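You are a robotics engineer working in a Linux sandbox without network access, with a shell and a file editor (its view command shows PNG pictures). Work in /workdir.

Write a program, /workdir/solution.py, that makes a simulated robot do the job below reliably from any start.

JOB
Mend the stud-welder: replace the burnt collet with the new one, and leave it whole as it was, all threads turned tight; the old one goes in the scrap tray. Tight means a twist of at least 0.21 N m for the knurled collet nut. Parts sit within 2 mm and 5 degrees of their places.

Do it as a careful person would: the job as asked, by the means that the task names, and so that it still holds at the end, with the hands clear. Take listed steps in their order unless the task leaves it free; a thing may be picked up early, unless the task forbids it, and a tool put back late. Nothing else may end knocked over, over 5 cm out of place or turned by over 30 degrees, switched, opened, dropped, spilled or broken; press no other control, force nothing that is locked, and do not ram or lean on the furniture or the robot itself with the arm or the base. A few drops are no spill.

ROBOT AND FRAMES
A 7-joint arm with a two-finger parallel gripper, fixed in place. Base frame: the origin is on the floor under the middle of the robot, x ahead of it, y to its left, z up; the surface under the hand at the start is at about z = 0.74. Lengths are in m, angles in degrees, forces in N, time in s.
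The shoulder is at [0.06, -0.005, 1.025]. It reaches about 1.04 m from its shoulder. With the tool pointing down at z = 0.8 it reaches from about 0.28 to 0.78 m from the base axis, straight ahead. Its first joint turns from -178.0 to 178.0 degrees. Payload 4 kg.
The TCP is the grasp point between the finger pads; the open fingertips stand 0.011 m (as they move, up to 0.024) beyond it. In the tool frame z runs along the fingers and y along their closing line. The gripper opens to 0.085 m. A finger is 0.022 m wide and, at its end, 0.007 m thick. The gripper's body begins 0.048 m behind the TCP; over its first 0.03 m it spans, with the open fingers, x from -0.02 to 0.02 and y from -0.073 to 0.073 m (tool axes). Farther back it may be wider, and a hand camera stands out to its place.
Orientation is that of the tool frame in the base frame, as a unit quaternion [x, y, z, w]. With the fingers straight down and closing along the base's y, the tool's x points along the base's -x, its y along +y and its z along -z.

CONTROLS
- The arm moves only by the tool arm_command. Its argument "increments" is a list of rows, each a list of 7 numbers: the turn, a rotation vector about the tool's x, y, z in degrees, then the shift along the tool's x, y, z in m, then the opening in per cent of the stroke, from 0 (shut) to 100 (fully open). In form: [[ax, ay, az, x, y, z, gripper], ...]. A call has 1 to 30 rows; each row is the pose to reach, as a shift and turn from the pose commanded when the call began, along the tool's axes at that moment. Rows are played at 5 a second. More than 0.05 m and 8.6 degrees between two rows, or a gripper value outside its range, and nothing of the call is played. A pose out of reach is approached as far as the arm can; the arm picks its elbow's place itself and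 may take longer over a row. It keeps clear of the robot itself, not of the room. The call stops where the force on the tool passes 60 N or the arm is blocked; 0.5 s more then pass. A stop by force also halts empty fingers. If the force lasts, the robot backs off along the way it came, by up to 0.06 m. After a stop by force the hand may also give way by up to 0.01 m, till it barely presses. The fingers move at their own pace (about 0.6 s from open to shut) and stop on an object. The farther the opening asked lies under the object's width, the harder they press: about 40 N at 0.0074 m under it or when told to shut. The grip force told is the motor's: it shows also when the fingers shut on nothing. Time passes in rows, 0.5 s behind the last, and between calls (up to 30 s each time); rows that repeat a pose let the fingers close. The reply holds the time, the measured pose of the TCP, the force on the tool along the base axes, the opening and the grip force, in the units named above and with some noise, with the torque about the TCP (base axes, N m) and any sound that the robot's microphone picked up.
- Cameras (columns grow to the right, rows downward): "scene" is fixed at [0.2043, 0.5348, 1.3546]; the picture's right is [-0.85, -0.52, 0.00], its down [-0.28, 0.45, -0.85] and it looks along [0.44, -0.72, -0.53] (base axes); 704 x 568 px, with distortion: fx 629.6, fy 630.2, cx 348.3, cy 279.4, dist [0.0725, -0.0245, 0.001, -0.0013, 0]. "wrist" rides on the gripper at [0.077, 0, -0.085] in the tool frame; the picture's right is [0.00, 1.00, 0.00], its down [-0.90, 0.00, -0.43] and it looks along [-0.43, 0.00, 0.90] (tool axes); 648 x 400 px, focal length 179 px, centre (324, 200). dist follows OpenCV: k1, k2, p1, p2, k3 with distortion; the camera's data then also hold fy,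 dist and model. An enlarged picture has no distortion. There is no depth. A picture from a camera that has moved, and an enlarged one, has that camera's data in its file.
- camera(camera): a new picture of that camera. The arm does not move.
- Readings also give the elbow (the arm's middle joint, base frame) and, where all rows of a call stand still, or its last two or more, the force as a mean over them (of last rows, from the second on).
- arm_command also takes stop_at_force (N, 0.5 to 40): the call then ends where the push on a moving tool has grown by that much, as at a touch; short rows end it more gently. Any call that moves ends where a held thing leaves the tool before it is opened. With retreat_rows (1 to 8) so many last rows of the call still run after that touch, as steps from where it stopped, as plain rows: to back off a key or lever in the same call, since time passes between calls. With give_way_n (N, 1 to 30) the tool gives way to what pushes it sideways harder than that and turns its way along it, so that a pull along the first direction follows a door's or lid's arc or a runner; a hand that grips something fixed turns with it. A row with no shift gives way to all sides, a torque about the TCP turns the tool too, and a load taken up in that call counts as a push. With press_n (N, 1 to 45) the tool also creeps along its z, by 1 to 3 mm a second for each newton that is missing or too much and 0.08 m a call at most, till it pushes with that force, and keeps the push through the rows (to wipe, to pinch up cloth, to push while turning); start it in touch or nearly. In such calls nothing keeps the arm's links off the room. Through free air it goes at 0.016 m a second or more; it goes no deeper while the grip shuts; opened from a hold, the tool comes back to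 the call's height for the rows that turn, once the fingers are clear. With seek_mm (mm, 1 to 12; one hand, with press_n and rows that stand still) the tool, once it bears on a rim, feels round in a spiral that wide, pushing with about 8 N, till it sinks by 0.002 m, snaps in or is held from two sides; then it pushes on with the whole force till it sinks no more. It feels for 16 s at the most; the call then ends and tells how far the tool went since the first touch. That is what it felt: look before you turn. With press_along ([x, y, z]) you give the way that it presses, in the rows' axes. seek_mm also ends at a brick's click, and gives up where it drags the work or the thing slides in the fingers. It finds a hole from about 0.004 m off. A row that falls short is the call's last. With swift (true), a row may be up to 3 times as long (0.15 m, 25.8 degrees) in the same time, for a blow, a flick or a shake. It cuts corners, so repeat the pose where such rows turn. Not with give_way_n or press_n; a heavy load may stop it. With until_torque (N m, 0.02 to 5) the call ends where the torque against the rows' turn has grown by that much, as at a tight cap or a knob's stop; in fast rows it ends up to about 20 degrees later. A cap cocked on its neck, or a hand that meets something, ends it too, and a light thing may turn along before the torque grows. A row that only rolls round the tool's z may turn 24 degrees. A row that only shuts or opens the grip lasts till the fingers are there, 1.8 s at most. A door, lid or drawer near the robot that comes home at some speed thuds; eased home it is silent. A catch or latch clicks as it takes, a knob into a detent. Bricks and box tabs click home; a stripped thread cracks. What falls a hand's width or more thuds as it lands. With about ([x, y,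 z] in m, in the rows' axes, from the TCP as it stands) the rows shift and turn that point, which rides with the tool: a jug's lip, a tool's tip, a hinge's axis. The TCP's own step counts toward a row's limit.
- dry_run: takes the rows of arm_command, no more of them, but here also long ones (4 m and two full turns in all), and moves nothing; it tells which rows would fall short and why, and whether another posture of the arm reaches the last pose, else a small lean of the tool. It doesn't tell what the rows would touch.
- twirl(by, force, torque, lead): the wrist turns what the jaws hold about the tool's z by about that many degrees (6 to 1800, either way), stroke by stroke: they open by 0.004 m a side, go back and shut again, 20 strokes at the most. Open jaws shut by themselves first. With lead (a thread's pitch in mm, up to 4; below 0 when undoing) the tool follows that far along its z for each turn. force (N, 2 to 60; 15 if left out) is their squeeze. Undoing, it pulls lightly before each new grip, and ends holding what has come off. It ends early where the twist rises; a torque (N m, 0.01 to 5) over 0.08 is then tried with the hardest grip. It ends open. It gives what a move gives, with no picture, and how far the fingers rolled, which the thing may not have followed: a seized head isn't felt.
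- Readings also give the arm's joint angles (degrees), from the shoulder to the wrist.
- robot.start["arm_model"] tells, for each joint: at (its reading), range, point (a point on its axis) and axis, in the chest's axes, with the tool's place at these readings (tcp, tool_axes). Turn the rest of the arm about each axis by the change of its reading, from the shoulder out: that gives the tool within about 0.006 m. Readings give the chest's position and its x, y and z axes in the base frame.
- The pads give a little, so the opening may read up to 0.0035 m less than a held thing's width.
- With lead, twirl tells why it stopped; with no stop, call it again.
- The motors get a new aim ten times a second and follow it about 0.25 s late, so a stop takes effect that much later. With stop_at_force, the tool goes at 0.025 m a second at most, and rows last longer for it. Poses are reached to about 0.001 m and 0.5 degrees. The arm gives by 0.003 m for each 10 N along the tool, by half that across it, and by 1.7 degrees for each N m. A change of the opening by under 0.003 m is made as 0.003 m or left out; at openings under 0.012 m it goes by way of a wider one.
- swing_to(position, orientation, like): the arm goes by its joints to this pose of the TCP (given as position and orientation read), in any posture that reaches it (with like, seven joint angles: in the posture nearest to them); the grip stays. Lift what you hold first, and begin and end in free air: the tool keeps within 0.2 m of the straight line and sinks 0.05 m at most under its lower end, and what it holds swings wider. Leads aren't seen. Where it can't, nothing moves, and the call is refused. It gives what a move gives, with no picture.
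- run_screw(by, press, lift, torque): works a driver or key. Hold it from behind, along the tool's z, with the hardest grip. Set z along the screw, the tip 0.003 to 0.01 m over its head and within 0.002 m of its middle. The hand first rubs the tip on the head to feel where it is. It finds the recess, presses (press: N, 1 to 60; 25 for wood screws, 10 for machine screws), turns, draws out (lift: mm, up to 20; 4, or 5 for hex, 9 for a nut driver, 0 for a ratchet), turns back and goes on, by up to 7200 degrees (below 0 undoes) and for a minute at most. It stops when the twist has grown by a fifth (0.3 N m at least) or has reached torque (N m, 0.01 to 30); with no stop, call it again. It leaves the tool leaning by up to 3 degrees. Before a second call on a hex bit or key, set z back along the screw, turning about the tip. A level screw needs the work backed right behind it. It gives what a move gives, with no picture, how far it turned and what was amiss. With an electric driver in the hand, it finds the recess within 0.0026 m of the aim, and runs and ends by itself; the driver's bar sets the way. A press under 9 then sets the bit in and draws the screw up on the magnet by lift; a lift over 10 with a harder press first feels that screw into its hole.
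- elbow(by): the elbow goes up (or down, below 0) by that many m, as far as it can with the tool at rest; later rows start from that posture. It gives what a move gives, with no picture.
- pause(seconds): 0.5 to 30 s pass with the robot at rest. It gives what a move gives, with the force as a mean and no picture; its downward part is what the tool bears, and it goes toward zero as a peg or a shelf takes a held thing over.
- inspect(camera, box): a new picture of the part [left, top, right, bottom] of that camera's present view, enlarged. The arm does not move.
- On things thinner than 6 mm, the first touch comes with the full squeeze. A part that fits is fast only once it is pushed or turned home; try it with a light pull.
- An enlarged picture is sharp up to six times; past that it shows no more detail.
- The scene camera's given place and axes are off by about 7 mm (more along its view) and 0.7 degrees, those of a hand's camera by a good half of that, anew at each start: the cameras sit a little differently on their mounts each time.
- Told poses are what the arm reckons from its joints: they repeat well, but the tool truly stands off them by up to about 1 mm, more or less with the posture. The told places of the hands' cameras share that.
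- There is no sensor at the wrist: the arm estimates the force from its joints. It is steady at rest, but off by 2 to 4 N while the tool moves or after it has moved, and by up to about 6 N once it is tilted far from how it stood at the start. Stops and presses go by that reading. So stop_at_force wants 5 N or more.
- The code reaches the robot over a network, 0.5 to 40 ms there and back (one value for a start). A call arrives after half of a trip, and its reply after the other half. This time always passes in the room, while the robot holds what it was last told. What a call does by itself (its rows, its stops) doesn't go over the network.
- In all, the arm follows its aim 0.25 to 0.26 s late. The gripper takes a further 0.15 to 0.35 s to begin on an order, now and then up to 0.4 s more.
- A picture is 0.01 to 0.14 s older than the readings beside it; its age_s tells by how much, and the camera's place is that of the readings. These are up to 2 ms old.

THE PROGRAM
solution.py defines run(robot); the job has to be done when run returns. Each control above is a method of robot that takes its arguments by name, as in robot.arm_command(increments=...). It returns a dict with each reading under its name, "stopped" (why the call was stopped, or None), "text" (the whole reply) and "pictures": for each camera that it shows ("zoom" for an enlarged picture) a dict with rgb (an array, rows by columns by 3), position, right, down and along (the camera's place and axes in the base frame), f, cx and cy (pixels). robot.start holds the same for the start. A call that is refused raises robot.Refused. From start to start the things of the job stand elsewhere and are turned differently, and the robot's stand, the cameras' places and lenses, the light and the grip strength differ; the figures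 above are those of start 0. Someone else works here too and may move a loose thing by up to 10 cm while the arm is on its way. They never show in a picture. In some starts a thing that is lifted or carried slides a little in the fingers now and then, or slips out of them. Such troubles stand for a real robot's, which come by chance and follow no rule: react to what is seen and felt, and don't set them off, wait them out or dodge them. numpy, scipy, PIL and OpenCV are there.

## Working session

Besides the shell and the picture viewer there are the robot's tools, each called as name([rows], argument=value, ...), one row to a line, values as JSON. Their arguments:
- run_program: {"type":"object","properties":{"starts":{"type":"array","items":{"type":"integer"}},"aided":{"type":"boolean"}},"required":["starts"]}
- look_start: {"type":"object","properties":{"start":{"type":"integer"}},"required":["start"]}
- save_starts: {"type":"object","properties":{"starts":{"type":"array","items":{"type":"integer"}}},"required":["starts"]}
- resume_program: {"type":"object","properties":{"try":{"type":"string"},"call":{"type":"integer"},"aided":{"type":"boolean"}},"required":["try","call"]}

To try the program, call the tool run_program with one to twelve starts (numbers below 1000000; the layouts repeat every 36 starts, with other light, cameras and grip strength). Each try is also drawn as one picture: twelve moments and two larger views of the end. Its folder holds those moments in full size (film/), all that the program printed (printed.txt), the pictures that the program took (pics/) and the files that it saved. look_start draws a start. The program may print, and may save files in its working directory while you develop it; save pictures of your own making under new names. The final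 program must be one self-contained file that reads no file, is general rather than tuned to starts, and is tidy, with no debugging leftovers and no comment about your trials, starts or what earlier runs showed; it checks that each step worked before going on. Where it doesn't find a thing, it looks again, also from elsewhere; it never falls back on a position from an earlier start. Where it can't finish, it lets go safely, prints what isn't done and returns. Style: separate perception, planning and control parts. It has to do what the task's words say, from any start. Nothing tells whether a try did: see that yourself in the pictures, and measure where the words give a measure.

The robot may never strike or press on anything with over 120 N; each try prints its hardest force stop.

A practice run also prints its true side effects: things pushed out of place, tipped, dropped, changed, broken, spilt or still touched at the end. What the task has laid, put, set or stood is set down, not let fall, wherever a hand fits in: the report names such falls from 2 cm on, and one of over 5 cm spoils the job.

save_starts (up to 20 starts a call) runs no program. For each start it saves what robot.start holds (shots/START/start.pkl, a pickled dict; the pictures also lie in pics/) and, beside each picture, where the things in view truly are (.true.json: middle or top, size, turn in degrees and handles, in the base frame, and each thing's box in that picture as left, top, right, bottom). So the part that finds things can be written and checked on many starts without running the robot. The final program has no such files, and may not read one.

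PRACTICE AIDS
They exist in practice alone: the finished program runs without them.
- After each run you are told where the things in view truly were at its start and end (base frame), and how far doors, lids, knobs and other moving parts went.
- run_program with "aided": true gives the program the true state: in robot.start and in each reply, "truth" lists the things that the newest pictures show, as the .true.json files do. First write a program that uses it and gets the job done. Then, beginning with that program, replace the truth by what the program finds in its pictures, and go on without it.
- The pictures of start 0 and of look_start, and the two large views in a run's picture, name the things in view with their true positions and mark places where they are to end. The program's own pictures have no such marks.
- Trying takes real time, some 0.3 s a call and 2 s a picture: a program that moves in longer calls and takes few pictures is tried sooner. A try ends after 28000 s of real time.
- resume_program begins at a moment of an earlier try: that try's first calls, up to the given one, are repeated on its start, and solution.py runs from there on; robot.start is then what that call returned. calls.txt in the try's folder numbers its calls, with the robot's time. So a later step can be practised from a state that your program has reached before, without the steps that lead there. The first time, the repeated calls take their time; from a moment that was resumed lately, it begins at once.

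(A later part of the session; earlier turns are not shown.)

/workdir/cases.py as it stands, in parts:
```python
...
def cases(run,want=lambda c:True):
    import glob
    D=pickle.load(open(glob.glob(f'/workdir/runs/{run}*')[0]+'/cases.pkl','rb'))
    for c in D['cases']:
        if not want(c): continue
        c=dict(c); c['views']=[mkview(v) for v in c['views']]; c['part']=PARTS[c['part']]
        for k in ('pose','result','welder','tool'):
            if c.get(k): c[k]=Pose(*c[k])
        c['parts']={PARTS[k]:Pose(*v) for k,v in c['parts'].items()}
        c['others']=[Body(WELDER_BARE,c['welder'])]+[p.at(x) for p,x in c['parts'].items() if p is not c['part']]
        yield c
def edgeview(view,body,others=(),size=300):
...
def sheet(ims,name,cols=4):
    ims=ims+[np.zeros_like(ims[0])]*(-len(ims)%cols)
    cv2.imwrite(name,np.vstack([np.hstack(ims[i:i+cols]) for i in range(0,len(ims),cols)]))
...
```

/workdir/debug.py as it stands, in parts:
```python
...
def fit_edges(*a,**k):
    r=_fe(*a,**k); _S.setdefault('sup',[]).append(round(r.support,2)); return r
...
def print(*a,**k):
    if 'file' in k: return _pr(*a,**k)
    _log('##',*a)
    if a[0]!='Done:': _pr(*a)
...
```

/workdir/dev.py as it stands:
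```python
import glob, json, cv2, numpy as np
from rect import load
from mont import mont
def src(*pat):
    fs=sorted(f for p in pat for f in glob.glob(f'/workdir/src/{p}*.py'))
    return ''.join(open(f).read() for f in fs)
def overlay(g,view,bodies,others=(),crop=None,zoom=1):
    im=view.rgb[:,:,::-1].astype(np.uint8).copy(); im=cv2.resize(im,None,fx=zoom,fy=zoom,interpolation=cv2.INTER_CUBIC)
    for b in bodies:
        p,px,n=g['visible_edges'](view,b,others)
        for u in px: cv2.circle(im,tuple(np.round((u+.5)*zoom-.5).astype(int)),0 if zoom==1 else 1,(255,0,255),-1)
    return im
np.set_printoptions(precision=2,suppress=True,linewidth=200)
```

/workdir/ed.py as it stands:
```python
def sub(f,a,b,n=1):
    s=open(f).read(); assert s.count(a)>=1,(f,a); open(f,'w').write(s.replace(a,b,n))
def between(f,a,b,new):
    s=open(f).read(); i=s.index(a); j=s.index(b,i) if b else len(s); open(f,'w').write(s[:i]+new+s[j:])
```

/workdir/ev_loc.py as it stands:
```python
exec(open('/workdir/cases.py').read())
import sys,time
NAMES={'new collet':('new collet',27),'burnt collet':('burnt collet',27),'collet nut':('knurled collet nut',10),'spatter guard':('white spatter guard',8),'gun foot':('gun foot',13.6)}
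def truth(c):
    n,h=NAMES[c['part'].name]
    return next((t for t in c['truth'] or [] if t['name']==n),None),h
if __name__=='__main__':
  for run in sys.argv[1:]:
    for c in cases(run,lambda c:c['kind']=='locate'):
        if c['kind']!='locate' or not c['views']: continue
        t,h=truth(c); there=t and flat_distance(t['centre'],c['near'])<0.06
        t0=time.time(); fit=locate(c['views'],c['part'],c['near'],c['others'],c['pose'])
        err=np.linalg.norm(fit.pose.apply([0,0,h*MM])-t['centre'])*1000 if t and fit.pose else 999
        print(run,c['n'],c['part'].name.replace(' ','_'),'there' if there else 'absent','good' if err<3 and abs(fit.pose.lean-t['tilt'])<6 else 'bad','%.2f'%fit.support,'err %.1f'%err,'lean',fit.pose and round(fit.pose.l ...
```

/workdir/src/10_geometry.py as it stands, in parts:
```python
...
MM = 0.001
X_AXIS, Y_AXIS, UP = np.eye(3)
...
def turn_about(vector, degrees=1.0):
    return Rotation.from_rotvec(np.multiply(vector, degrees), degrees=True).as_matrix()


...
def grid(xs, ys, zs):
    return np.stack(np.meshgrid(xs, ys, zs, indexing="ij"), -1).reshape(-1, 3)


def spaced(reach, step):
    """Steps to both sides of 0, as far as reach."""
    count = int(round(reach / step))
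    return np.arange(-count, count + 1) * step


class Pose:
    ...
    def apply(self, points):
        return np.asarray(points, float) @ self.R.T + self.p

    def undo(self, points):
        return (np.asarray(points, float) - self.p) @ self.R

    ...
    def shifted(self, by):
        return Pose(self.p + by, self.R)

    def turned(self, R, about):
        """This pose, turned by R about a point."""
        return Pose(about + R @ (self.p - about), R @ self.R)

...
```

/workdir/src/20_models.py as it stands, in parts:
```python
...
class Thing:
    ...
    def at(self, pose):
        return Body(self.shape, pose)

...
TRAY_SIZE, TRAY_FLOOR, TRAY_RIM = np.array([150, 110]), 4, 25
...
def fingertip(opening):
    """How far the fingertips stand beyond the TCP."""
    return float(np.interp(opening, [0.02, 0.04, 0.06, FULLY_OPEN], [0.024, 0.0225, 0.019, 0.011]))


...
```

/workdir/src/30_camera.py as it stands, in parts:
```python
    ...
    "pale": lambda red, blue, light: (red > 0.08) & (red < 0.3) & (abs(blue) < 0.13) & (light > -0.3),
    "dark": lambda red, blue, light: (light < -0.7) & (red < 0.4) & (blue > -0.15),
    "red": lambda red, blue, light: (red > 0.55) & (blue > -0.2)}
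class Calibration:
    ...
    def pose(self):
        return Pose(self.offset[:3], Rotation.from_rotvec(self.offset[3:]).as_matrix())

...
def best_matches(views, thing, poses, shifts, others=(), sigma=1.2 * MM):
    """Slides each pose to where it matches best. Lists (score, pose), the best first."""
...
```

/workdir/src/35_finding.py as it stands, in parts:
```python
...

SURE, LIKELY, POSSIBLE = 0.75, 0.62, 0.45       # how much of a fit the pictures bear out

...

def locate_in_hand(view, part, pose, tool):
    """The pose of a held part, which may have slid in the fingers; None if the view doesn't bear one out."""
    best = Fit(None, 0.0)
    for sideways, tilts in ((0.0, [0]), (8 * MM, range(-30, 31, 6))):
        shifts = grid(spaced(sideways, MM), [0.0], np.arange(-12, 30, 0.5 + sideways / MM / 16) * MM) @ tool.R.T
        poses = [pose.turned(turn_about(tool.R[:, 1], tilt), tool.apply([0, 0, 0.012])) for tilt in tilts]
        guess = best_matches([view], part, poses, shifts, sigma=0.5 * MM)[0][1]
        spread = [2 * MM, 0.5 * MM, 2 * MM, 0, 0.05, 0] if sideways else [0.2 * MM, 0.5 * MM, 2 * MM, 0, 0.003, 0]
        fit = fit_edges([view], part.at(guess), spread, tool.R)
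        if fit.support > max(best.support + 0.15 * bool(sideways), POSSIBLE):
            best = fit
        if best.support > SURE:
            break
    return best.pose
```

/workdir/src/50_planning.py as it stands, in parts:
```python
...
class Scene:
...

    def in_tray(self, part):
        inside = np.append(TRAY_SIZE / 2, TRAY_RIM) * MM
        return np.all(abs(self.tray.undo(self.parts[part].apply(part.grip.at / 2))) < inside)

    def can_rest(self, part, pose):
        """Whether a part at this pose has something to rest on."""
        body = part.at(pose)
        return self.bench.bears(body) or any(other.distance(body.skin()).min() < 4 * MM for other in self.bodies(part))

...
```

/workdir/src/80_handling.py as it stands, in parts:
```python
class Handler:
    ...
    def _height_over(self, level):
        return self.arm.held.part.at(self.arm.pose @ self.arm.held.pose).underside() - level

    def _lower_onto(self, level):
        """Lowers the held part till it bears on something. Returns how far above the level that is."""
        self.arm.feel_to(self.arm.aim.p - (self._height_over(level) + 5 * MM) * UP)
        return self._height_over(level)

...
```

```bash
cd /workdir && for s in 1 40 7; do echo == $s; grep -E "locate |##" runs/026_start$s/log.txt | cut -c1-190 | head -42; done
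```

```text
== 1
[ 35   57] ## Done: find the welder
[ 38   64] ## Done: find the scrap tray
[ 46   75] locate new collet 2v near [542.6 -23.6 777. ] -> sup 0.90 [542.7 -19.7 740. ] lean 0.0 yaw -0.0 err [-0.3  0.3  0. ] tilt 0 
[ 46   75] ## Done: find the new collet
[ 58  100] ## Done: take the gun foot off
[ 71  125] ## Done: take the spatter guard off
[149  273] ## Done: unscrew the collet nut
[172  307] locate burnt collet 2v near [641.  111.4 781.4] -> sup 0.55 [641.1 111.2 744.8] lean 0.0 yaw 0.0 err [-0.9  0.2  0.8] tilt 0 (1.3s)
[175  312] locate burnt collet 3v near [641.1 111.2 781.8] -> sup 0.57 [641.2 111.4 744. ] lean 0.0 yaw -18.9 err [-0.8  0.4 -0. ] tilt 0 
[179  320] locate burnt collet 4v near [641.2 111.4 781. ] -> sup 0.61 [641.3 111.3 744.1] lean 0.0 yaw -18.9 err [-0.7  0.3  0.1] tilt 0 
[192  338] locate burnt collet 2v near [616.6 -87.3 777. ] -> sup 0.26 [632.  -16.6 746. ] lean 74.8 yaw -75.8 err [ -22.  -150.7  -17.9] tilt 0 (2.5s)
[202  353] locate burnt collet 2v near [611.6 -53.5 777. ] -> sup 0.30 [ 633.2 -144.   759.4] lean 94.9 yaw -60.0 err [ -22.2 -231.7  -13.9] tilt 0 (2.8s)
[209  368] locate burnt collet 2v near [620.4 415.7 777. ] -> sup 0.31 [584.9 462.5 762. ] lean 92.3 yaw 103.3 err [-30.1 351.9 -10.1] tilt 0 (2.4s)
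[220  392] locate burnt collet 2v near [ 673.3 -174.   777. ] -> sup 0.27 [ 614.6 -248.2  765.4] lean 97.1 yaw -165.0 err [  -1.2 -353.7   -9. ] tilt 0 (2.4s)
[227  410] locate burnt collet 2v near [542.7 419.1 777. ] -> sup 0.42 [598.2 461.5 761. ] lean 92.3 yaw 76.1 err [-70.8 351.  -11. ] tilt 0 (2.4s)
[234  427] locate burnt collet 2v near [ 640.  -279.9  810. ] -> sup 0.32 [ 667.7 -314.6  773. ] lean 96.8 yaw 119.9 err [  40.6 -447.9   -1.2] tilt 0 (1.9s)
[247  449] locate burnt collet 2v near [619.5  -4.8 777. ] -> sup 0.35 [650.8 -88.2 841.2] lean 126.5 yaw -45.0 err [  -6.9 -184.2   54.2] tilt 0 (2.6s)
[253  462] locate burnt collet 2v near [738.3 382.9 777. ] -> sup 0.00 None  
[261  478] locate burnt collet 2v near [ 276.3 -321.8  777. ] -> sup 0.21 [ 263.5 -310.3  753.6] lean 97.0 yaw -90.0 err [-377.8 -394.5  -20.7] tilt 0 (2.5s)
[268  488] locate burnt collet 2v near [ 281.1 -354.3  777. ] -> sup 0.22 [ 261.8 -336.9  765.2] lean 115.3 yaw -53.3 err [-377.7 -423.6  -17.3] tilt 0 (2.4s)
[279  512] locate burnt collet 2v near [469.3 376.3 777. ] -> sup 0.30 [520.6 457.5 765.5] lean 106.2 yaw 28.6  (2.1s)
[287  540] locate burnt collet 2v near [ 332.1 -742.5  777. ] -> sup 0.39 [ 321.3 -761.2  750.3] lean 89.4 yaw -88.7  (2.3s)
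[298  560] locate burnt collet 2v near [ 282.5 -256.   777. ] -> sup 0.16 [ 274.6 -202.6  737.7] lean 90.6 yaw 176.6  
[304  573] locate burnt collet 2v near [ 488.  -727.1  777. ] -> sup 0.24 [ 429.8 -763.2  744.3] lean 90.2 yaw -90.5  (2.3s)
[310  583] locate burnt collet 2v near [ 420.5 -727.3  777. ] -> sup 0.25 [ 377.4 -764.5  745. ] lean 90.9 yaw -93.7  (2.4s)
[330  618] locate burnt collet 2v near [518.3 434.3 777. ] -> sup 0.31 [493.  464.6 753.1] lean 90.8 yaw 95.1 err [-122.   353.8  -18.3] tilt 0 (2.4s)
[330  618] ## Trying again, as the burnt collet is nowhere to be seen
[341  640] locate burnt collet 2v near [536.8 427.7 777. ] -> sup 0.28 [529.3 466.4 753.2] lean 90.3 yaw 91.2 err [-85.7 355.8 -17.9] tilt 0 (2.3s)
[348  653] locate burnt collet 2v near [294.6 186.5 777. ] -> sup 0.22 [221.7 176.1 838.9] lean 156.9 yaw 176.6 err [-411.7   71.3   43.1] tilt 0 (2.3s)
[359  671] locate burnt collet 2v near [609.6 -53.2 777. ] -> sup 0.34 [ 597.4 -148.4  765.7] lean 100.4 yaw -105.1 err [ -37.5 -233.8  -10.2] tilt 0 (2.6s)
[369  687] locate burnt collet 2v near [614.3 -91.9 777. ] -> sup 0.27 [611.6 -13.8 776.2] lean 115.7 yaw 89.8 err [ -31.4 -149.1   -6.5] tilt 0 (2.4s)
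[380  707] locate burnt collet 2v near [307.7  42.2 777. ] -> sup 0.24 [281.6  48.9 807.3] lean 121.2 yaw 90.2 err [-361.9  -85.1   22.4] tilt 0 (2.4s)
[388  722] locate burnt collet 2v near [279.2  -9.2 777. ] -> sup 0.27 [273.9 -11.6 792.1] lean 180.0 yaw 0.0 err [-368.1 -122.6   -5.9] tilt 0 (2.3s)
[396  738] locate burnt collet 2v near [ 310.  -531.3  777. ] -> sup 0.13 [ 273.4 -494.2  736.1] lean 89.6 yaw 2.1 err [-368.8 -578.2  -34.7] tilt 0 
[402  748] locate burnt collet 2v near [ 640.  -279.9  810. ] -> sup 0.41 [ 719.7 -370.1  761.9] lean 96.8 yaw -108.4 err [  58.3 -462.6  -12.3] tilt 0 (1.8s)
[411  770] locate burnt collet 2v near [617.8 406.  777. ] -> sup 0.39 [622.4 464.7 752.1] lean 90.7 yaw 1.0 err [-46.6 353.8 -19.3] tilt 0 (2.2s)
[422  793] locate burnt collet 2v near [613.7  -4.5 777. ] -> sup 0.30 [630.8 -94.  782.1] lean 122.2 yaw -83.6 err [ -22.8 -185.3   -3.2] tilt 0 (2.3s)
[428  808] locate burnt collet 2v near [607.3 382.7 777. ] -> sup 0.45 [524.3 457.4 763. ] lean 90.1 yaw -89.8 err [-90.7 346.5  -8. ] tilt 0 (1.9s)
[431  812] locate burnt collet 3v near [561.3 457.6 763. ] -> sup 0.40 [578.4 457.9 761.8] lean 89.6 yaw -179.0 err [-90.6 346.8  -9. ] tilt 0 (2.5s)
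[437  823] locate burnt collet 2v near [740.3 382.7 777. ] -> sup 0.22 [675.9 438.3 783.3] lean 103.4 yaw -178.9 err [ 60.  329.4   6. ] tilt 0 
[445  838] locate burnt collet 2v near [ 276.6 -321.9  777. ] -> sup 0.17 [ 249.1 -282.2  761.7] lean 103.7 yaw -45.1 err [-405.9 -370.4  -15.6] tilt 0 (1.2s)
[457  865] locate burnt collet 2v near [431.4 376.9 777. ] -> sup 0.00 None  
== 40
[ 33   47] ## Done: find the welder
[ 36   54] ## Done: find the scrap tray
[ 44   70] locate new collet 2v near [569.7  -2.7 777. ] -> sup 0.82 [571.5   2.6 741. ] lean 0.0 yaw -0.0 err [-0.5 -0.4  1. ] tilt 0 
[ 44   70] ## Done: find the new collet
[ 57   94] ## Done: take the gun foot off
[ 70  119] ## Done: take the spatter guard off
[150  271] ## Done: unscrew the collet nut
[173  308] locate burnt collet 2v near [640.3 310.2 781. ] -> sup 0.69 [639.4 308.9 744.7] lean 0.0 yaw -1.0 err [-0.6 -0.1  0.7] tilt 0 (1.3s)
[176  313] locate burnt collet 3v near [639.4 308.9 781.7] -> sup 0.71 [639.4 308.9 744.6] lean 0.0 yaw -0.0 err [-0.6 -0.1  0.6] tilt 0 (1.7s)
[179  318] locate burnt collet 4v near [639.4 308.9 781.6] -> sup 0.67 [639.4 308.9 744.6] lean 0.0 yaw -1.0 err [-0.6 -0.1  0.6] tilt 0 
[182  322] ## Trying again, as the burnt collet isn't in the tray
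[189  330] locate burnt collet 2v near [639.4 308.9 781.6] -> sup 0.65 [639.3 308.7 743.9] lean 0.0 yaw -1.0 err [-0.7 -0.3 -0.1] tilt 0 (1.3s)
[193  336] locate burnt collet 3v near [639.3 308.7 780.9] -> sup 0.61 [639.3 308.9 744.4] lean 0.0 yaw -1.0 err [-0.7 -0.1  0.4] tilt 0 (1.7s)
[196  343] locate burnt collet 4v near [639.3 308.9 781.4] -> sup 0.62 [639.3 308.8 744.2] lean 0.0 yaw -1.0 err [-0.7 -0.2  0.2] tilt 0 
[205  359] locate burnt collet 2v near [305.9 177.8 777. ] -> sup 0.23 [268.2 172.2 841.7] lean 112.4 yaw 49.8 err [-369.4 -161.7   60.4] tilt 0 (2.3s)
[220  387] locate burnt collet 2v near [660.  615.4 777. ] -> sup 0.37 [610.1 660.4 749.7] lean 89.6 yaw 87.3 err [ -2.9 351.4 -21.1] tilt 0 (2.5s)
[228  404] locate burnt collet 2v near [639.5 -80.5 810. ] -> sup 0.39 [ 699.8 -140.5  800.5] lean 77.5 yaw -165.7 err [  41.  -431.    35.3] tilt 0 (2.2s)
[237  419] locate burnt collet 2v near [650.7 205.4 777. ] -> sup 0.34 [688.1 230.6 764.7] lean 114.9 yaw 38.4 err [ 23.7 -77.2 -17.7] tilt 0 (2.8s)
[243  435] locate burnt collet 2v near [906.5  55.1 777. ] -> sup 0.49 [878.7 -24.8 815.7] lean 105.3 yaw -68.7 err [ 248.1 -309.5   37.5] tilt 0 (2.6s)
[246  440] locate burnt collet 3v near [891.6   8.5 805.9] -> sup 0.32 [894.8  40.9 790. ] lean 98.8 yaw 173.5 err [ 259.3 -294.4   14.8] tilt 0 (3.7s)
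[252  458] locate burnt collet 2v near [908.7  -1.7 777. ] -> sup 0.33 [910.2 -31.6 762.8] lean 95.9 yaw -105.1 err [ 276.5 -314.5  -11. ] tilt 0 (2.6s)
[258  472] locate burnt collet 2v near [ 896.7 -113.1  777. ] -> sup 0.38 [ 880.5 -112.3  794.2] lean 111.3 yaw 140.5 err [ 262.6 -433.3   13.3] tilt 0 (2.6s)
[269  495] locate burnt collet 2v near [619.7 184.7 777. ] -> sup 0.26 [608.2 186.9 755.8] lean 96.8 yaw 154.2 err [ -31.9 -148.9  -18.4] tilt 0 (2.2s)
[275  511] locate burnt collet 2v near [ 873.3 -112.2  777. ] -> sup 0.35 [ 880.1 -106.   791.9] lean 93.4 yaw -149.6 err [ 258.6 -434.6   19.3] tilt 0 (2.8s)
[286  541] locate burnt collet 2v near [ 654.3 -560.9  777. ] -> sup 0.17 [ 604.8 -576.3  726.5] lean 89.5 yaw 88.1  (2.4s)
[292  550] locate burnt collet 2v near [ 354.3 -560.7  777. ] -> sup 0.25 [ 363.  -572.4  792.7] lean 173.8 yaw -179.9  (2.4s)
[301  566] locate burnt collet 2v near [ 382.7 -539.3  777. ] -> sup 0.30 [ 406.4 -572.3  747.3] lean 86.9 yaw -107.9  (2.4s)
[310  588] locate burnt collet 2v near [ 705.5 -512.8  777. ] -> sup 0.36 [ 668.1 -562.2  752.7] lean 93.8 yaw -105.9  (2.1s)
[322  616] locate burnt collet 2v near [474.6 632.4 777. ] -> sup 0.26 [542.3 662.3 747.3] lean 98.4 yaw -0.2 err [-124.4  354.5  -27.7] tilt 0 (2.3s)
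[334  643] locate burnt collet 2v near [455.7 622.5 777. ] -> sup 0.39 [503.3 656.3 762.9] lean 92.2 yaw -82.1 err [-163.7  347.9   -9.2] tilt 0 (2.5s)
[334  643] ## Trying again, as the burnt collet is nowhere to be seen
[348  669] locate burnt collet 2v near [305.  179.3 777. ] -> sup 0.26 [273.3 105.5 807.7] lean 81.2 yaw 89.9 err [-366.5 -176.8   40.8] tilt 0 (2.1s)
[357  688] locate burnt collet 2v near [659.7 615.4 777. ] -> sup 0.35 [615.7 659.9 750.4] lean 90.1 yaw 90.5 err [  2.7 351.  -20.6] tilt 0 (2.3s)
[367  705] locate burnt collet 2v near [312.7 125.6 777. ] -> sup 0.30 [240.7  72.9 807. ] lean 92.9 yaw -91.5 err [-400.3 -209.1   34.7] tilt 0 (1.9s)
[373  722] locate burnt collet 2v near [904.8  30.4 777. ] -> sup 0.33 [894.3  22.7 794.7] lean 98.4 yaw 90.0 err [ 254.2 -313.1   19.8] tilt 0 (2.6s)
[379  736] locate burnt collet 2v near [907.3 -29.7 777. ] -> sup 0.35 [910.1 -28.7 763.6] lean 107.5 yaw -126.5 err [ 276.1 -312.7  -15.6] tilt 0 (2.4s)
[385  746] locate burnt collet 2v near [639.5 -80.5 810. ] -> sup 0.42 [ 664.8 -110.8  822.7] lean 180.0 yaw 0.0 err [  24.8 -419.8   24.7] tilt 0 (1.5s)
[394  762] locate burnt collet 2v near [620.7 204.9 777. ] -> sup 0.21 [596.8 193.4 834.7] lean 103.8 yaw -144.7 err [ -17.  -116.1   57.2] tilt 0 (2.1s)
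[400  775] locate burnt collet 2v near [908.4  59.5 777. ] -> sup 0.59 [879.2 -25.4 814.3] lean 107.3 yaw -54.4 err [ 249.4 -310.7   35.3] tilt 0 (1.7s)
[403  780] locate burnt collet 3v near [893.2   7.1 803.3] -> sup 0.33 [898.8 -35.7 791.1] lean 94.9 yaw -90.4 err [ 257.9 -317.8   17.8] tilt 0 (2.5s)
[409  793] locate burnt collet 2v near [908.2  -2.1 777. ] -> sup 0.34 [899.2  18.  787.9] lean 95.8 yaw 90.2 err [ 258.2 -317.9   14.1] tilt 0 (2.7s)
[419  815] locate burnt collet 2v near [623.2 184.9 777. ] -> sup 0.28 [609.2 186.7 757.1] lean 96.3 yaw 167.4 err [ -31.2 -149.1  -16.8] tilt 0 (1.6s)
== 7
[ 31   54] ## Done: find the welder
[ 34   62] ## Done: find the scrap tray
[ 40   73] locate new collet 2v near [ 820.8 -181.5  777. ] -> sup 0.92 [ 827.  -182.7  740.6] lean 0.0 yaw 0.0 err [ 1.  -0.7  0.6] tilt 0 (1.5s)
[ 40   73] ## Done: find the new collet
[ 54   99] ## Done: take the gun foot off
[ 67  123] ## Done: take the spatter guard off
[146  275] ## Done: unscrew the collet nut
[169  309] locate burnt collet 2v near [641.5 161.7 781.4] -> sup 0.68 [641.3 162.  744.1] lean 0.0 yaw -14.0 err [ 0.3 -0.   0.1] tilt 0 (1.4s)
[172  314] locate burnt collet 3v near [641.3 162.  781.1] -> sup 0.69 [641.3 161.9 743.8] lean 0.0 yaw 0.0 err [ 0.3 -0.1 -0.2] tilt 0 (1.7s)
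[176  323] locate burnt collet 4v near [641.3 161.9 780.8] -> sup 0.62 [641.3 161.8 743.5] lean 0.0 yaw -14.0 err [ 0.3 -0.2 -0.5] tilt 0 
[185  334] locate burnt collet 2v near [608.1   3.6 777. ] -> sup 0.28 [634.2 -96.  759.8] lean 94.4 yaw -59.6 err [ -19.7 -234.4  -13.2] tilt 0 (2.6s)
[192  345] locate burnt collet 2v near [608.  -36.9 777. ] -> sup 0.24 [653.2  -9.2 755.9] lean 96.9 yaw 0.0 err [ -14.6 -171.   -18.4] tilt 0 (2.5s)
[200  359] locate burnt collet 2v near [ 631.3 -119.5  777. ] -> sup 0.39 [ 630.4 -181.5  817.3] lean 152.8 yaw -3.6 err [  -1.4 -335.2   22.2] tilt 0 (2.5s)
[212  381] locate burnt collet 2v near [593.9 465.9 777. ] -> sup 0.25 [595.7 509.4 777.5] lean 123.7 yaw -3.1 err [-66.7 354.1  -8.5] tilt 0 (2.5s)
[223  405] locate burnt collet 2v near [ 683.2 -126.7  777. ] -> sup 0.32 [ 644.1 -177.2  834. ] lean 129.6 yaw -175.2 err [  23.2 -334.1   45.7] tilt 0 (2.5s)
[231  423] locate burnt collet 2v near [529.5 467.6 777. ] -> sup 0.24 [492.1 515.7 738.1] lean 90.4 yaw 90.8 err [-121.9  353.7  -33. ] tilt 0 (2.3s)
[239  441] locate burnt collet 2v near [ 640.5 -231.1  810. ] -> sup 0.67 [ 636.6 -257.5  793.7] lean 100.2 yaw 165.1 err [  21.3 -426.    17.9] tilt 0 (2.3s)
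[243  449] locate burnt collet 3v near [ 671.9 -266.4  787.1] -> sup 0.44 [ 639.8 -249.5  798.8] lean 99.5 yaw -155.2 err [  21.7 -425.2   23.4] tilt 0 (1.6s)
[254  472] locate burnt collet 2v near [503.8 452.2 777. ] -> sup 0.38 [444.6 516.1 748.4] lean 87.5 yaw 74.1 err [-169.4  353.2  -21.4] tilt 0 (1.3s)
[265  496] locate burnt collet 2v near [618.5  41.1 777. ] -> sup 0.46 [619.7 -49.  820.2] lean 82.5 yaw 35.5 err [ -20.1 -184.2   52.7] tilt 0 (2.3s)
[269  503] locate burnt collet 3v near [621.4 -12.3 825. ] -> sup 0.28 [610.1  36.4 753.3] lean 92.5 yaw 13.9 err [ -31.  -152.6  -18.9] tilt 0 (1.2s)
[275  514] locate burnt collet 2v near [724.8 427.  777. ] -> sup 0.00 None  
[284  533] locate burnt collet 2v near [ 286.3 -345.8  777. ] -> sup 0.28 [ 215.5 -296.7  765.2] lean 115.3 yaw -171.6 err [-410.2 -439.6  -17.4] tilt 0 (2.4s)
[290  549] locate burnt collet 2v near [ 341.  -691.2  777. ] -> sup 0.25 [ 382.7 -713.   747.4] lean 93.8 yaw 15.3 err [-284.5 -881.6  -25.4] tilt 0 (2.4s)
[301  573] locate burnt collet 2v near [466.5 418.1 777. ] -> sup 0.00 None  
[308  584] locate burnt collet 2v near [345.7 441.3 777. ] -> sup 0.00 None  
[320  608] locate burnt collet 2v near [ 629.2 -274.3  777. ] -> sup 0.33 [ 668.  -262.6  827. ] lean 168.9 yaw -0.3  (1.6s)
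[327  620] locate burnt collet 2v near [ 288.7 -272.8  777. ] -> sup 0.27 [ 288.4 -285.7  777.5] lean 101.5 yaw -15.4  (2.3s)
[333  634] locate burnt collet 2v near [ 308.5 -681.9  777. ] -> sup 0.28 [ 362.5 -712.   771.7] lean 95.6 yaw -78.5  (2.5s)
[345  657] locate burnt collet 2v near [626.6  75.  777. ] -> sup 0.30 [626.8  26.1 758.2] lean 12.6 yaw 0.6 err [ -13.1 -141.6   13.5] tilt 0 (2.7s)
[355  674] locate burnt collet 2v near [645.  159.4 777. ] -> sup 0.65 [641.4 161.9 743.7] lean 0.0 yaw 0.0 err [ 0.4 -0.1 -0.3] tilt 0 
[360  684] locate burnt collet 3v near [641.4 161.9 780.7] -> sup 0.69 [641.4 161.9 743.7] lean 0.0 yaw 0.0 err [ 0.4 -0.1 -0.3] tilt 0 (1.3s)
[363  688] locate burnt collet 4v near [641.4 161.9 780.7] -> sup 0.71 [641.4 161.8 743.8] lean 0.0 yaw 0.0 err [ 0.4 -0.2 -0.2] tilt 0 (1.6s)
[366  692] ## Done: put the burnt collet in the scrap tray
[372  703] locate new collet 2v near [ 827.  -182.7  777.6] -> sup 0.84 [ 826.9 -182.6  740.5] lean 0.0 yaw 0.0 err [ 0.9 -0.6  0.5] tilt 0 
[392  730] locate new collet 2v near [ 641.  -231.2  850. ] -> sup 0.52 [ 640.5 -232.2  799.9] lean 0.0 yaw -45.1 err [79.5 18.8 78.9] tilt 96 (2.3s)
[395  736] locate new collet 3v near [ 640.5 -232.2  836.9] -> sup 0.47 [ 590.9 -211.2  753.4] lean 93.5 yaw 172.2 err [29.3 12.8  3.7] tilt 96 (3.7s)
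[399  746] locate new collet 4v near [ 590.1 -248.1  751.1] -> sup 0.77 [ 576.4 -274.   750.9] lean 97.0 yaw -133.3 err [ 0.5 -0.7 -0.4] tilt 96 (1.7s)
[399  746] ## Trying again, as the new collet doesn't sit in its place
[408  762] locate new collet 2v near [ 556.  -243.4  746.4] -> sup 0.74 [ 576.5 -274.   751. ] lean 96.5 yaw -118.6 err [ 0.6 -0.6 -0. ] tilt 96 (3.0s)
[412  770] locate new collet 3v near [ 556.1 -243.4  746.9] -> sup 0.75 [ 576.5 -274.1  751.1] lean 96.7 yaw 20.5 err [ 0.7 -0.7 -0.1] tilt 96 (1.5s)
[432  802] locate new collet 2v near [ 458.2 -429.5  746.6] -> sup 0.73 [ 460.5 -467.   752. ] lean 97.2 yaw -150.4 err [-0.1 -1.3  0.6] tilt 96 (2.5s)
```

```bash
cd /workdir && grep -E "find_tray" runs/026_start40/log.txt | cut -c1-190 | head; echo; sed -n '/^\[37[0-9]/,/^\[399/p' runs/026_start7/log.txt | cut -c1-210; echo;  sed -n '/^\[399/,$p' runs/026_start7/log.txt | grep -v twirl | cut -c1-210 | head -70
```

```text
[ 36   54] find_tray [640.8 310.7 740. ] lean 0.0 yaw 89.9 
[160  291] find_tray [640.1 309.4 740. ] lean 0.0 yaw 89.8 
[182  322] find_tray [639.9 307.  740. ] lean 0.0 yaw 90.2 

[372  703] locate new collet 2v near [ 827.  -182.7  777.6] -> sup 0.84 [ 826.9 -182.6  740.5] lean 0.0 yaw 0.0 err [ 0.9 -0.6  0.5] tilt 0 
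[372  703] grasp new collet grip 0 [ 824.6 -180.2  794. ] angles [-45. -15.   0.] posture [721.    9.2  70.3 -37.7] open 32
[376  710] locate_again new collet moved [0.3 0.9 0. ] err [1.3 0.3 0.5] tilt 0 [0.83] 
[382  719] locate_in_hand new collet slid [-0.   0.2 26.3] turned [0. 0. 0.] err [  0.4  -7.1 -25.2] tilt 0 [0.53, 0.4] 
[382  719] look_in_hand welder [ 640.7 -231.2  740. ] lean 0.0 yaw -0.0 [0.92] 
[384  723] _lower_onto gap -5.0 F [0.1, -1.5, 3.7] off [0.4 0.  0.5] 
[385  725] _release [ 641.2 -221.3  892.2] angles [-90.2 -15.2  -0.1] posture [619.9  16.4  64.8 -83.8] 
[392  730] locate new collet 2v near [ 641.  -231.2  850. ] -> sup 0.52 [ 640.5 -232.2  799.9] lean 0.0 yaw -45.1 err [79.5 18.8 78.9] tilt 96 (2.3s)
[395  736] locate new collet 3v near [ 640.5 -232.2  836.9] -> sup 0.47 [ 590.9 -211.2  753.4] lean 93.5 yaw 172.2 err [29.3 12.8  3.7] tilt 96 (3.7s)
[399  746] locate new collet 4v near [ 590.1 -248.1  751.1] -> sup 0.77 [ 576.4 -274.   750.9] lean 97.0 yaw -133.3 err [ 0.5 -0.7 -0.4] tilt 96 (1.7s)

[399  746] locate new collet 4v near [ 590.1 -248.1  751.1] -> sup 0.77 [ 576.4 -274.   750.9] lean 97.0 yaw -133.3 err [ 0.5 -0.7 -0.4] tilt 96 (1.7s)
[399  746] ## Trying again, as the new collet doesn't sit in its place
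[408  762] locate new collet 2v near [ 556.  -243.4  746.4] -> sup 0.74 [ 576.5 -274.   751. ] lean 96.5 yaw -118.6 err [ 0.6 -0.6 -0. ] tilt 96 (3.0s)
[412  770] locate new collet 3v near [ 556.1 -243.4  746.9] -> sup 0.75 [ 576.5 -274.1  751.1] lean 96.7 yaw 20.5 err [ 0.7 -0.7 -0.1] tilt 96 (1.5s)
[412  770] grasp new collet grip 0 [ 554.  -240.1  764.6] angles [-56.5   0.    0. ] posture [549.3   0.   45.4 -31.1] open 19
[416  782] locate_again new collet moved [-0.1  0.3  0. ] err [ 0.5 -0.4 -0.1] tilt 96 [0.79] 
[422  791] locate_in_hand new collet slid [-0.1  0.2  0.2] turned [-0.  0. -0.] err [ 0.3 -0.7 -0.6] tilt 97 [0.8] 
[423  795] _lower_onto gap -0.6 F [0.8, 0.1, 2.3] off [-0.5  0.4  0. ] 
[424  797] _release [ 458.2 -426.3  764.6] angles [-86.5  -0.4  -0.1] posture [580.4   0.4  49.7 -40.4] 
[432  802] locate new collet 2v near [ 458.2 -429.5  746.6] -> sup 0.73 [ 460.5 -467.   752. ] lean 97.2 yaw -150.4 err [-0.1 -1.3  0.6] tilt 96 (2.5s)
[436  810] locate new collet 3v near [ 458.3 -430.4  747.4] -> sup 0.71 [ 460.3 -466.9  751.4] lean 97.5 yaw -149.6 err [-0.2 -1.2 -0.1] tilt 96 (3.2s)
[440  820] locate new collet 4v near [ 458.2 -430.3  746.6] -> sup 0.71 [ 460.4 -466.8  750.9] lean 96.8 yaw -142.6 err [-0.2 -1.  -0.3] tilt 96 (4.4s)
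[440  820] grasp new collet grip 0 [ 457.5 -419.7  766.7] angles [93.4 30.  -0. ] posture [467.5  67.4  25.5  66. ] open 32
[444  833] locate_again new collet moved [ 0.3 -0.8  0. ] err [ 0.1 -1.8 -0.3] tilt 96 [0.87] 
[450  844] locate_in_hand new collet slid [-0.1 -0.  -1.3] turned [-0.  -0.1  0. ] err [ 0.2 -0.7 -1. ] tilt 1 [0.61, 0.72] 
[451  848] _lower_onto gap -0.5 F [0.0, 0.7, 4.9] off [ 0. -0.  0.] 
[452  849] _release [ 445.6 -456.2  784.7] angles [ 48.  -66.5   0.4] posture [702.3  53.1 103.  130.5] 
[461  860] locate new collet 2v near [ 459.3 -441.   776.5] -> sup 0.89 [ 459.3 -441.3  739.7] lean 0.0 yaw 58.1 err [ 0.3 -1.3 -0.3] tilt 0 
[461  860] grasp new collet grip 0 [ 459.3 -441.3  793.7] angles [-76.9   0.    0. ] posture [596.6   0.   55.3 -29.3] open 32
[465  867] locate_again new collet moved [0.  0.4 0. ] err [ 0.3 -0.9 -0.3] tilt 0 [0.88] 
[470  876] locate_in_hand new collet slid [-0.  -0.1  0.1] turned [ 0. -0.  0.] err [ 0.2 -1.   0. ] tilt 0 [0.68, 0.68] 
[470  876] look_in_hand welder [ 640.5 -231.4  740. ] lean 0.0 yaw -0.0 [0.88] 
[472  881] _lower_onto gap -0.5 F [0.3, 2.0, 2.6] off [-0.1  0.6  0. ] 
[473  882] _release [ 640.4 -231.1  871.1] angles [-90.2  -0.   -0.2] posture [642.8   0.1  70.1 -68.9] 
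[480  887] locate new collet 2v near [ 640.4 -230.9  854.5] -> sup 0.90 [ 640.  -231.6  818.2] lean 0.0 yaw 45.1 err [ 0.  -0.6  0.2] tilt 0 
[480  887] ## Done: fit the new collet
[486  895] locate collet nut 2v near [ 539.3 -379.6  750.2] -> sup 0.68 [ 539.3 -379.9  740.4] lean 0.0 yaw 0.0 err [ 0.3 -0.9  0.4] tilt 0 (2.5s)
[490  902] locate collet nut 3v near [ 539.3 -379.9  750.4] -> sup 0.70 [ 539.2 -379.8  740.3] lean 0.0 yaw -0.0 err [ 0.2 -0.8  0.3] tilt 0 (2.5s)
[494  912] locate collet nut 4v near [ 539.2 -379.8  750.3] -> sup 0.69 [ 539.3 -379.9  740.1] lean 0.0 yaw 0.0 err [ 0.3 -0.9  0.1] tilt 0 (3.1s)
[494  912] grasp collet nut grip 0 [ 539.3 -379.9  764.2] angles [15.  0.  0.] posture [610.5   0.   54.7  53. ] open 52
[498  921] locate_again collet nut moved [-0.3  0.4  0. ] err [ 0.  -0.5  0.1] tilt 0 [0.71] 
[503  930] locate_in_hand collet nut slid [-0.1 -0.1  1.5] turned [ 0.  -0.1 -0. ] err [ 0.5 -0.1 -1. ] tilt 0 [0.82] 
[503  930] look_in_hand welder [ 640.4 -231.5  740. ] lean 0.0 yaw -0.0 [0.88] 
[505  936] _lower_onto gap -1.3 F [1.7, 2.9, 5.3] off [0.2 0.9 3.9] 
[506  938] _release [ 640.5 -230.9  853.7] angles [-89.8  -0.1   0.1] posture [637.5   0.   67.4 -68.6] 
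[538 1087] locate collet nut 2v near [ 640.4 -231.5  835. ] -> sup 0.78 [ 640.4 -231.2  825.1] lean 0.0 yaw -0.0 err [ 0.4 -1.2  0.1] tilt 0 
[538 1087] ## Done: screw the collet nut on tight
[544 1093] locate spatter guard 2v near [ 499.4 -100.3  751.6] -> sup 0.86 [ 499.8 -100.8  739.6] lean 0.0 yaw -0.2 err [ 0.8 -0.8 -0.4] tilt 0 
[544 1093] grasp spatter guard grip 0 [ 499.8 -100.8  763.1] angles [-75.2   0.    0. ] posture [452.6   0.   32.4 -62.9] open 60
[549 1102] locate_again spatter guard moved None  [0.01] 
[549 1102] ## Trying again, as the spatter guard is no longer where it was
[562 1118] locate spatter guard 2v near [ 455.9 -169.   751.5] -> sup 0.90 [ 455.7 -168.4  739.1] lean 0.0 yaw 0.0 err [ 0.7 -1.4 -0.9] tilt 0 
[562 1118] grasp spatter guard grip 0 [ 455.7 -168.4  762.6] angles [45.  0.  0.] posture [430.7   0.   29.6  67.4] open 60
[567 1127] locate_again spatter guard moved [ 0.  -0.3  0. ] err [ 0.8 -1.7 -0.9] tilt 0 [0.74] 
[573 1138] locate_in_hand spatter guard slid [0.1 0.1 0.1] turned [-0.1  0.1 -0. ] err [ 0.4  0.4 -0.1] tilt 0 [0.7, 0.72] 
[573 1138] look_in_hand welder [ 640.4 -231.1  740. ] lean 0.0 yaw -0.0 [0.91] 
[575 1144] _lower_onto gap -0.6 F [-0.6, 0.5, 8.4] off [0.2 0.  4.2] 
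[576 1146] _release [ 640.6 -231.   856.1] angles [-90.2   0.2  -0. ] posture [639.    0.2  68.  -68.8] 
[583 1151] locate spatter guard 2v near [ 640.6 -231.1  844. ] -> sup 0.88 [ 640.6 -231.9  833.3] lean 0.0 yaw -135.3 err [ 0.6 -0.9  0.3] tilt 0 
[583 1151] ## Done: fit the spatter guard
[590 1162] locate gun foot 2v near [ 440.8 -280.6  759. ] -> sup 0.93 [ 439.6 -280.3  739.9] lean 0.0 yaw 0.5 err [ 0.6 -1.3 -0.5] tilt 0 
[590 1162] grasp gun foot grip 0 [ 439.6 -280.3  763.5] angles [-89.5   0.    0. ] posture [471.4   0.   34.9 -53.6] open 58
[595 1172] locate_again gun foot moved [ 0.2 -0.3  0. ] err [ 0.9 -1.6 -0.5] tilt 0 [0.86] 
[600 1181] locate_in_hand gun foot slid [-0.3  0.2  0.3] turned [-0.1  0.  -0. ] err [ 0.6 -0.7  0.1] tilt 0 [0.83] 
[600 1181] look_in_hand welder [ 640.5 -231.4  740. ] lean 0.0 yaw -0.0 [0.85] 
[602 1185] _lower_onto gap 0.8 F [1.5, 0.2, 3.0] off [0.1 0.1 0. ] 
[603 1186] _release [ 640.9 -231.2  887.3] angles [-90.1   0.    0.2] posture [645.8   0.1  71.8 -68.8] 
[607 1194]    heard snap
[607 1194]    press z 913.4 [-4.8, 2.6, 33.8]
[608 1196]    stop stopped in row 6: the held thing left the tool; the commanded pose is now the measured one
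[616 1204] locate gun foot 2v near [ 640.6 -231.2  882.2] -> sup 0.85 [ 640.5 -231.2  861.8] lean 0.0 yaw -0.1 err [ 0.5 -1.2 -0.6] tilt 0 
[616 1204] ## Done: fit the gun foot
```

```bash
cd /workdir && rm -f v/* && cat > /tmp/s.py <<'E'
exec(open('/workdir/cases.py').read())
ims=[]
for run,n in (('026_start1',179),('026_start40',179),('026_start7',176)):
    for c in cases(run,lambda c:c['kind']=='locate' and c['n']==n):
        for v in c['views']: ims.append(edgeview(v,c['part'].at(c['result']),c['others']))
sheet(ims,'/workdir/v/a.png')
E
python3 /tmp/s.py
```

```text
(no output)
```

View /workdir/v/a.png

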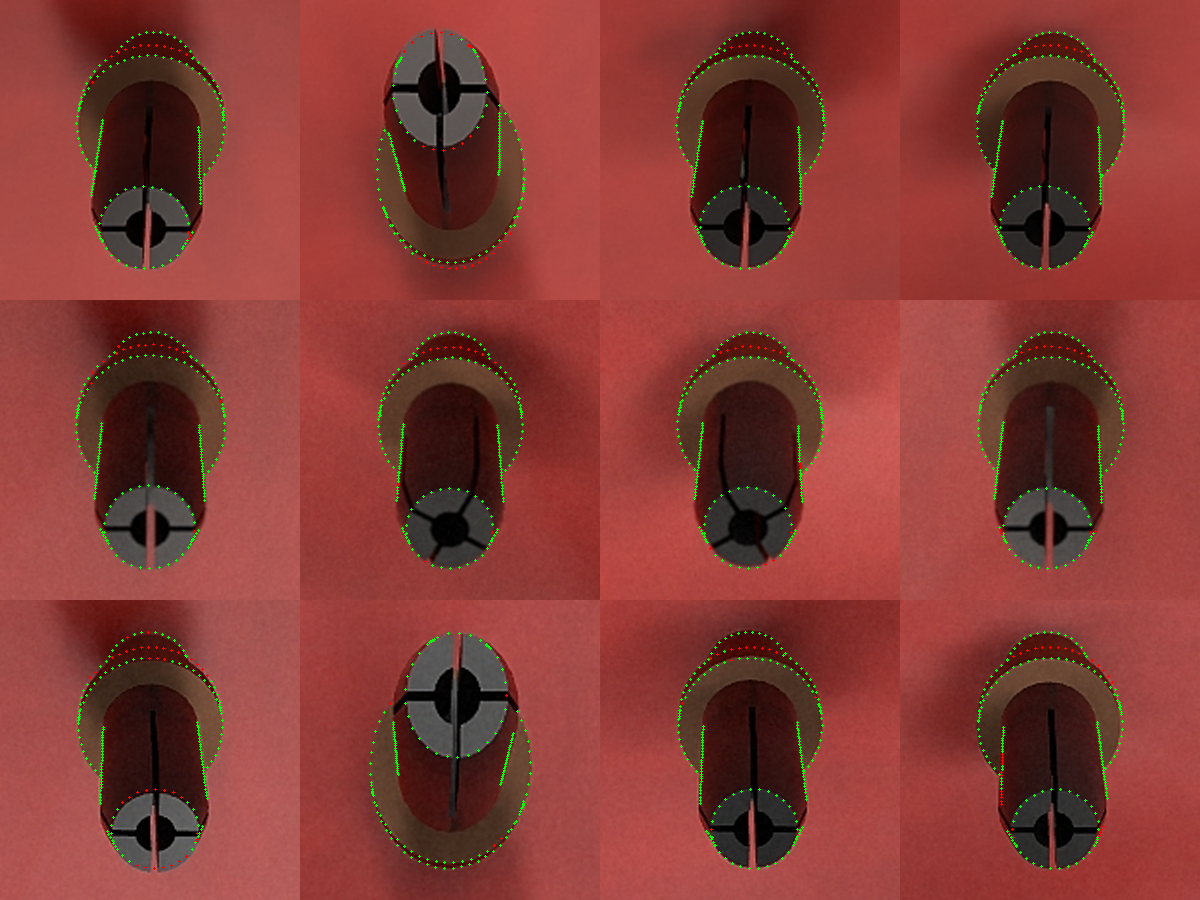

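```bash
cd /workdir && rm -f v/* && cat > /tmp/s.py <<'E'
exec(open('/workdir/cases.py').read())
ims=[]
for run,n in (('026_start7',382),('026_start7',470),('026_start7',450),('026_start7',422)):
    for c in cases(run,lambda c:c['kind']=='hand' and c['n']==n):
        v=c['views'][0]
        for p in (c['pose'],c['result']): ims.append(edgeview(v,c['part'].at(p),size=330))
        print(fit_edges([v],c['part'].at(c['pose']),[0.2 * MM, 0.5 * MM, 2 * MM, 0, 0.003, 0],c['tool'].R).support)
        if n==382: cv2.imwrite('/workdir/v/b.png',v.rgb[:,:,::-1].astype('u1'))
sheet(ims,'/workdir/v/a.png')
E
python3 /tmp/s.py
```

```text
0.7295621161887724
0.6823205421966635
0.6157147990055354
0.7994758385905145
```

View /workdir/v/a.png

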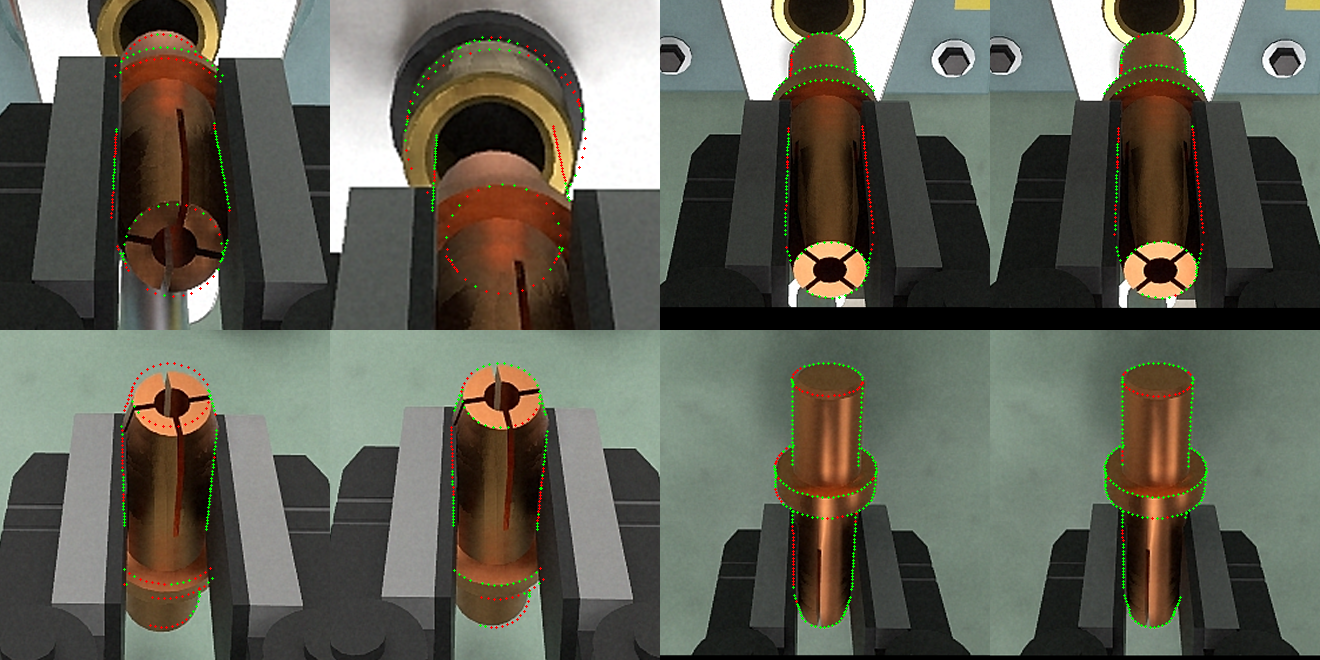

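View /workdir/v/b.png

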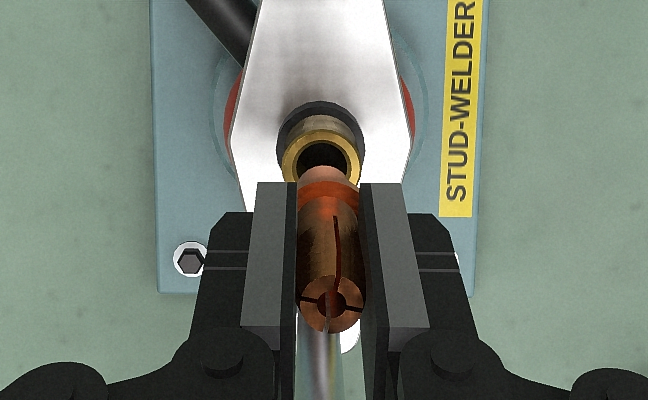

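```bash
cd /workdir && cat > /tmp/e3.py <<'E'
exec(open('/workdir/ed.py').read())
F='src/35_finding.py'
between(F,'def locate_in_hand',None,'''def locate_in_hand(view, part, pose, tool):
    """The pose of a held part, which may have slid or turned in the fingers; None if the view bears none out."""
    slack = fingertip(0.0) - tool.undo(part.at(pose).corners())[:, 2].min()
    slides = np.arange(-12 * MM, slack, 1.5 * MM)
    fits = [fit_edges([view], part.at(pose.shifted(slide * tool.axis)), [0.3 * MM, 0.5 * MM, 2 * MM, 0, 0.003, 0], tool.R)
            for slide in slides]
    best = max(fits, key=lambda fit: fit.support - 4 * np.linalg.norm(fit.pose.p - pose.p))
    if best.support < SURE:
        poses = [pose.turned(turn_about(tool.R[:, 1], tilt), tool.apply([0, 0, 0.012])) for tilt in spaced(30, 6)]
        shifts = grid(spaced(8 * MM, MM), [0.0], slides) @ tool.R.T
        for _, guess in best_matches([view], part, poses, shifts, sigma=0.5 * MM)[:3]:
            fit = fit_edges([view], part.at(guess), [2 * MM, 0.5 * MM, 2 * MM, 0, 0.05, 0], tool.R)
            best = max(best, replace(fit, support=fit.support - 0.15), key=lambda fit: fit.support)
    return best.pose if best.support > POSSIBLE else None

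''')
sub(F,'0.75, 0.62, 0.45','0.75, 0.55, 0.45')
sub('src/30_camera.py','(light < -0.7) & (red < 0.4) & (blue > -0.15)','(light < -0.7) & (light + red < -0.5) & (blue > -0.15)')
between('src/50_planning.py','    def in_tray','    def can_rest','''    def in_tray(self, part):
        corners = self.tray.undo(part.at(self.parts[part]).corners())
        return np.all(abs(corners.mean(0)[:2]) < TRAY_SIZE / 2 * MM) and corners[:, 2].min() < TRAY_RIM / 2 * MM

''')
sub('src/80_handling.py','(self._height_over(level) + 5 * MM) * UP','(self._height_over(level) + 0.02) * UP')
E
python3 /tmp/e3.py; cat > /tmp/s.py <<'E'
exec(open('/workdir/ev_loc.py').read().split("if __name__")[0])
import glob
for run in sorted(glob.glob('/workdir/runs/02[356]*')):
    run=run.split('/')[-1]
    for c in cases(run+'/..//'+run if 0 else run,lambda c:c['kind']=='hand'):
        t,h=truth(c); t0=time.time()
        r=locate_in_hand(c['views'][0],c['part'],c['pose'],c['tool'])
        e=lambda p: np.linalg.norm(p.apply([0,0,h*MM])-t['centre'])*1000 if p and t else -1
        if r is None or e(r)>1.8 or time.time()-t0>3: print(run,c['n'],c['part'].name,'prior %.1f old %.1f new %.1f'%(e(c['pose']),e(c['result']),e(r)),'%.1fs'%(time.time()-t0),flush=True)
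E
sed -i "s#glob.glob(f'/workdir/runs/{run}\*')\[0\]#sorted(glob.glob(f'/workdir/runs/{run}*'))[0]#" cases.py; OMP_NUM_THREADS=1 python3 /tmp/s.py
```

```text
023_start1 131 collet nut prior 0.6 old 2.5 new 2.3 0.3s
023_start1 184 collet nut prior 1.8 old 2.2 new 2.1 0.2s
023_start1 187 collet nut prior 2.1 old 2.2 new 2.2 0.2s
023_start2 161 new collet prior 0.8 old 2.2 new 2.8 0.3s
025_start12 539 collet nut prior 1.5 old 1.6 new 1.8 0.2s
025_start12 648 burnt collet prior 1.2 old -1.0 new 3.5 0.3s
025_start12 688 burnt collet prior 1.8 old 2.0 new 2.0 0.2s
025_start12 742 new collet prior 0.6 old 1.3 new 13.2 0.3s
025_start12 797 new collet prior 0.9 old 1.0 new 8.1 0.2s
025_start12 844 new collet prior 2.9 old 2.9 new 2.0 0.3s
025_start12 861 new collet prior 2.2 old 2.6 new 2.5 0.2s
025_start12 881 new collet prior 1.6 old 2.4 new 2.4 0.3s
025_start15 475 spatter guard prior 1.3 old 2.0 new 2.5 0.3s
025_start3 501 burnt collet prior 1.2 old 0.6 new 3.7 0.3s
025_start3 557 burnt collet prior 1.1 old 4.4 new 4.6 0.3s
025_start3 614 burnt collet prior 1.0 old 2.8 new 2.8 0.3s
025_start3 749 new collet prior 3.3 old 2.7 new 4.6 0.2s
025_start3 787 new collet prior 1.6 old 4.1 new 4.1 0.2s
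025_start3 805 new collet prior 0.4 old 0.7 new 4.5 0.3s
026_start4 200 new collet prior 5.5 old 7.1 new 5.7 0.3s
```

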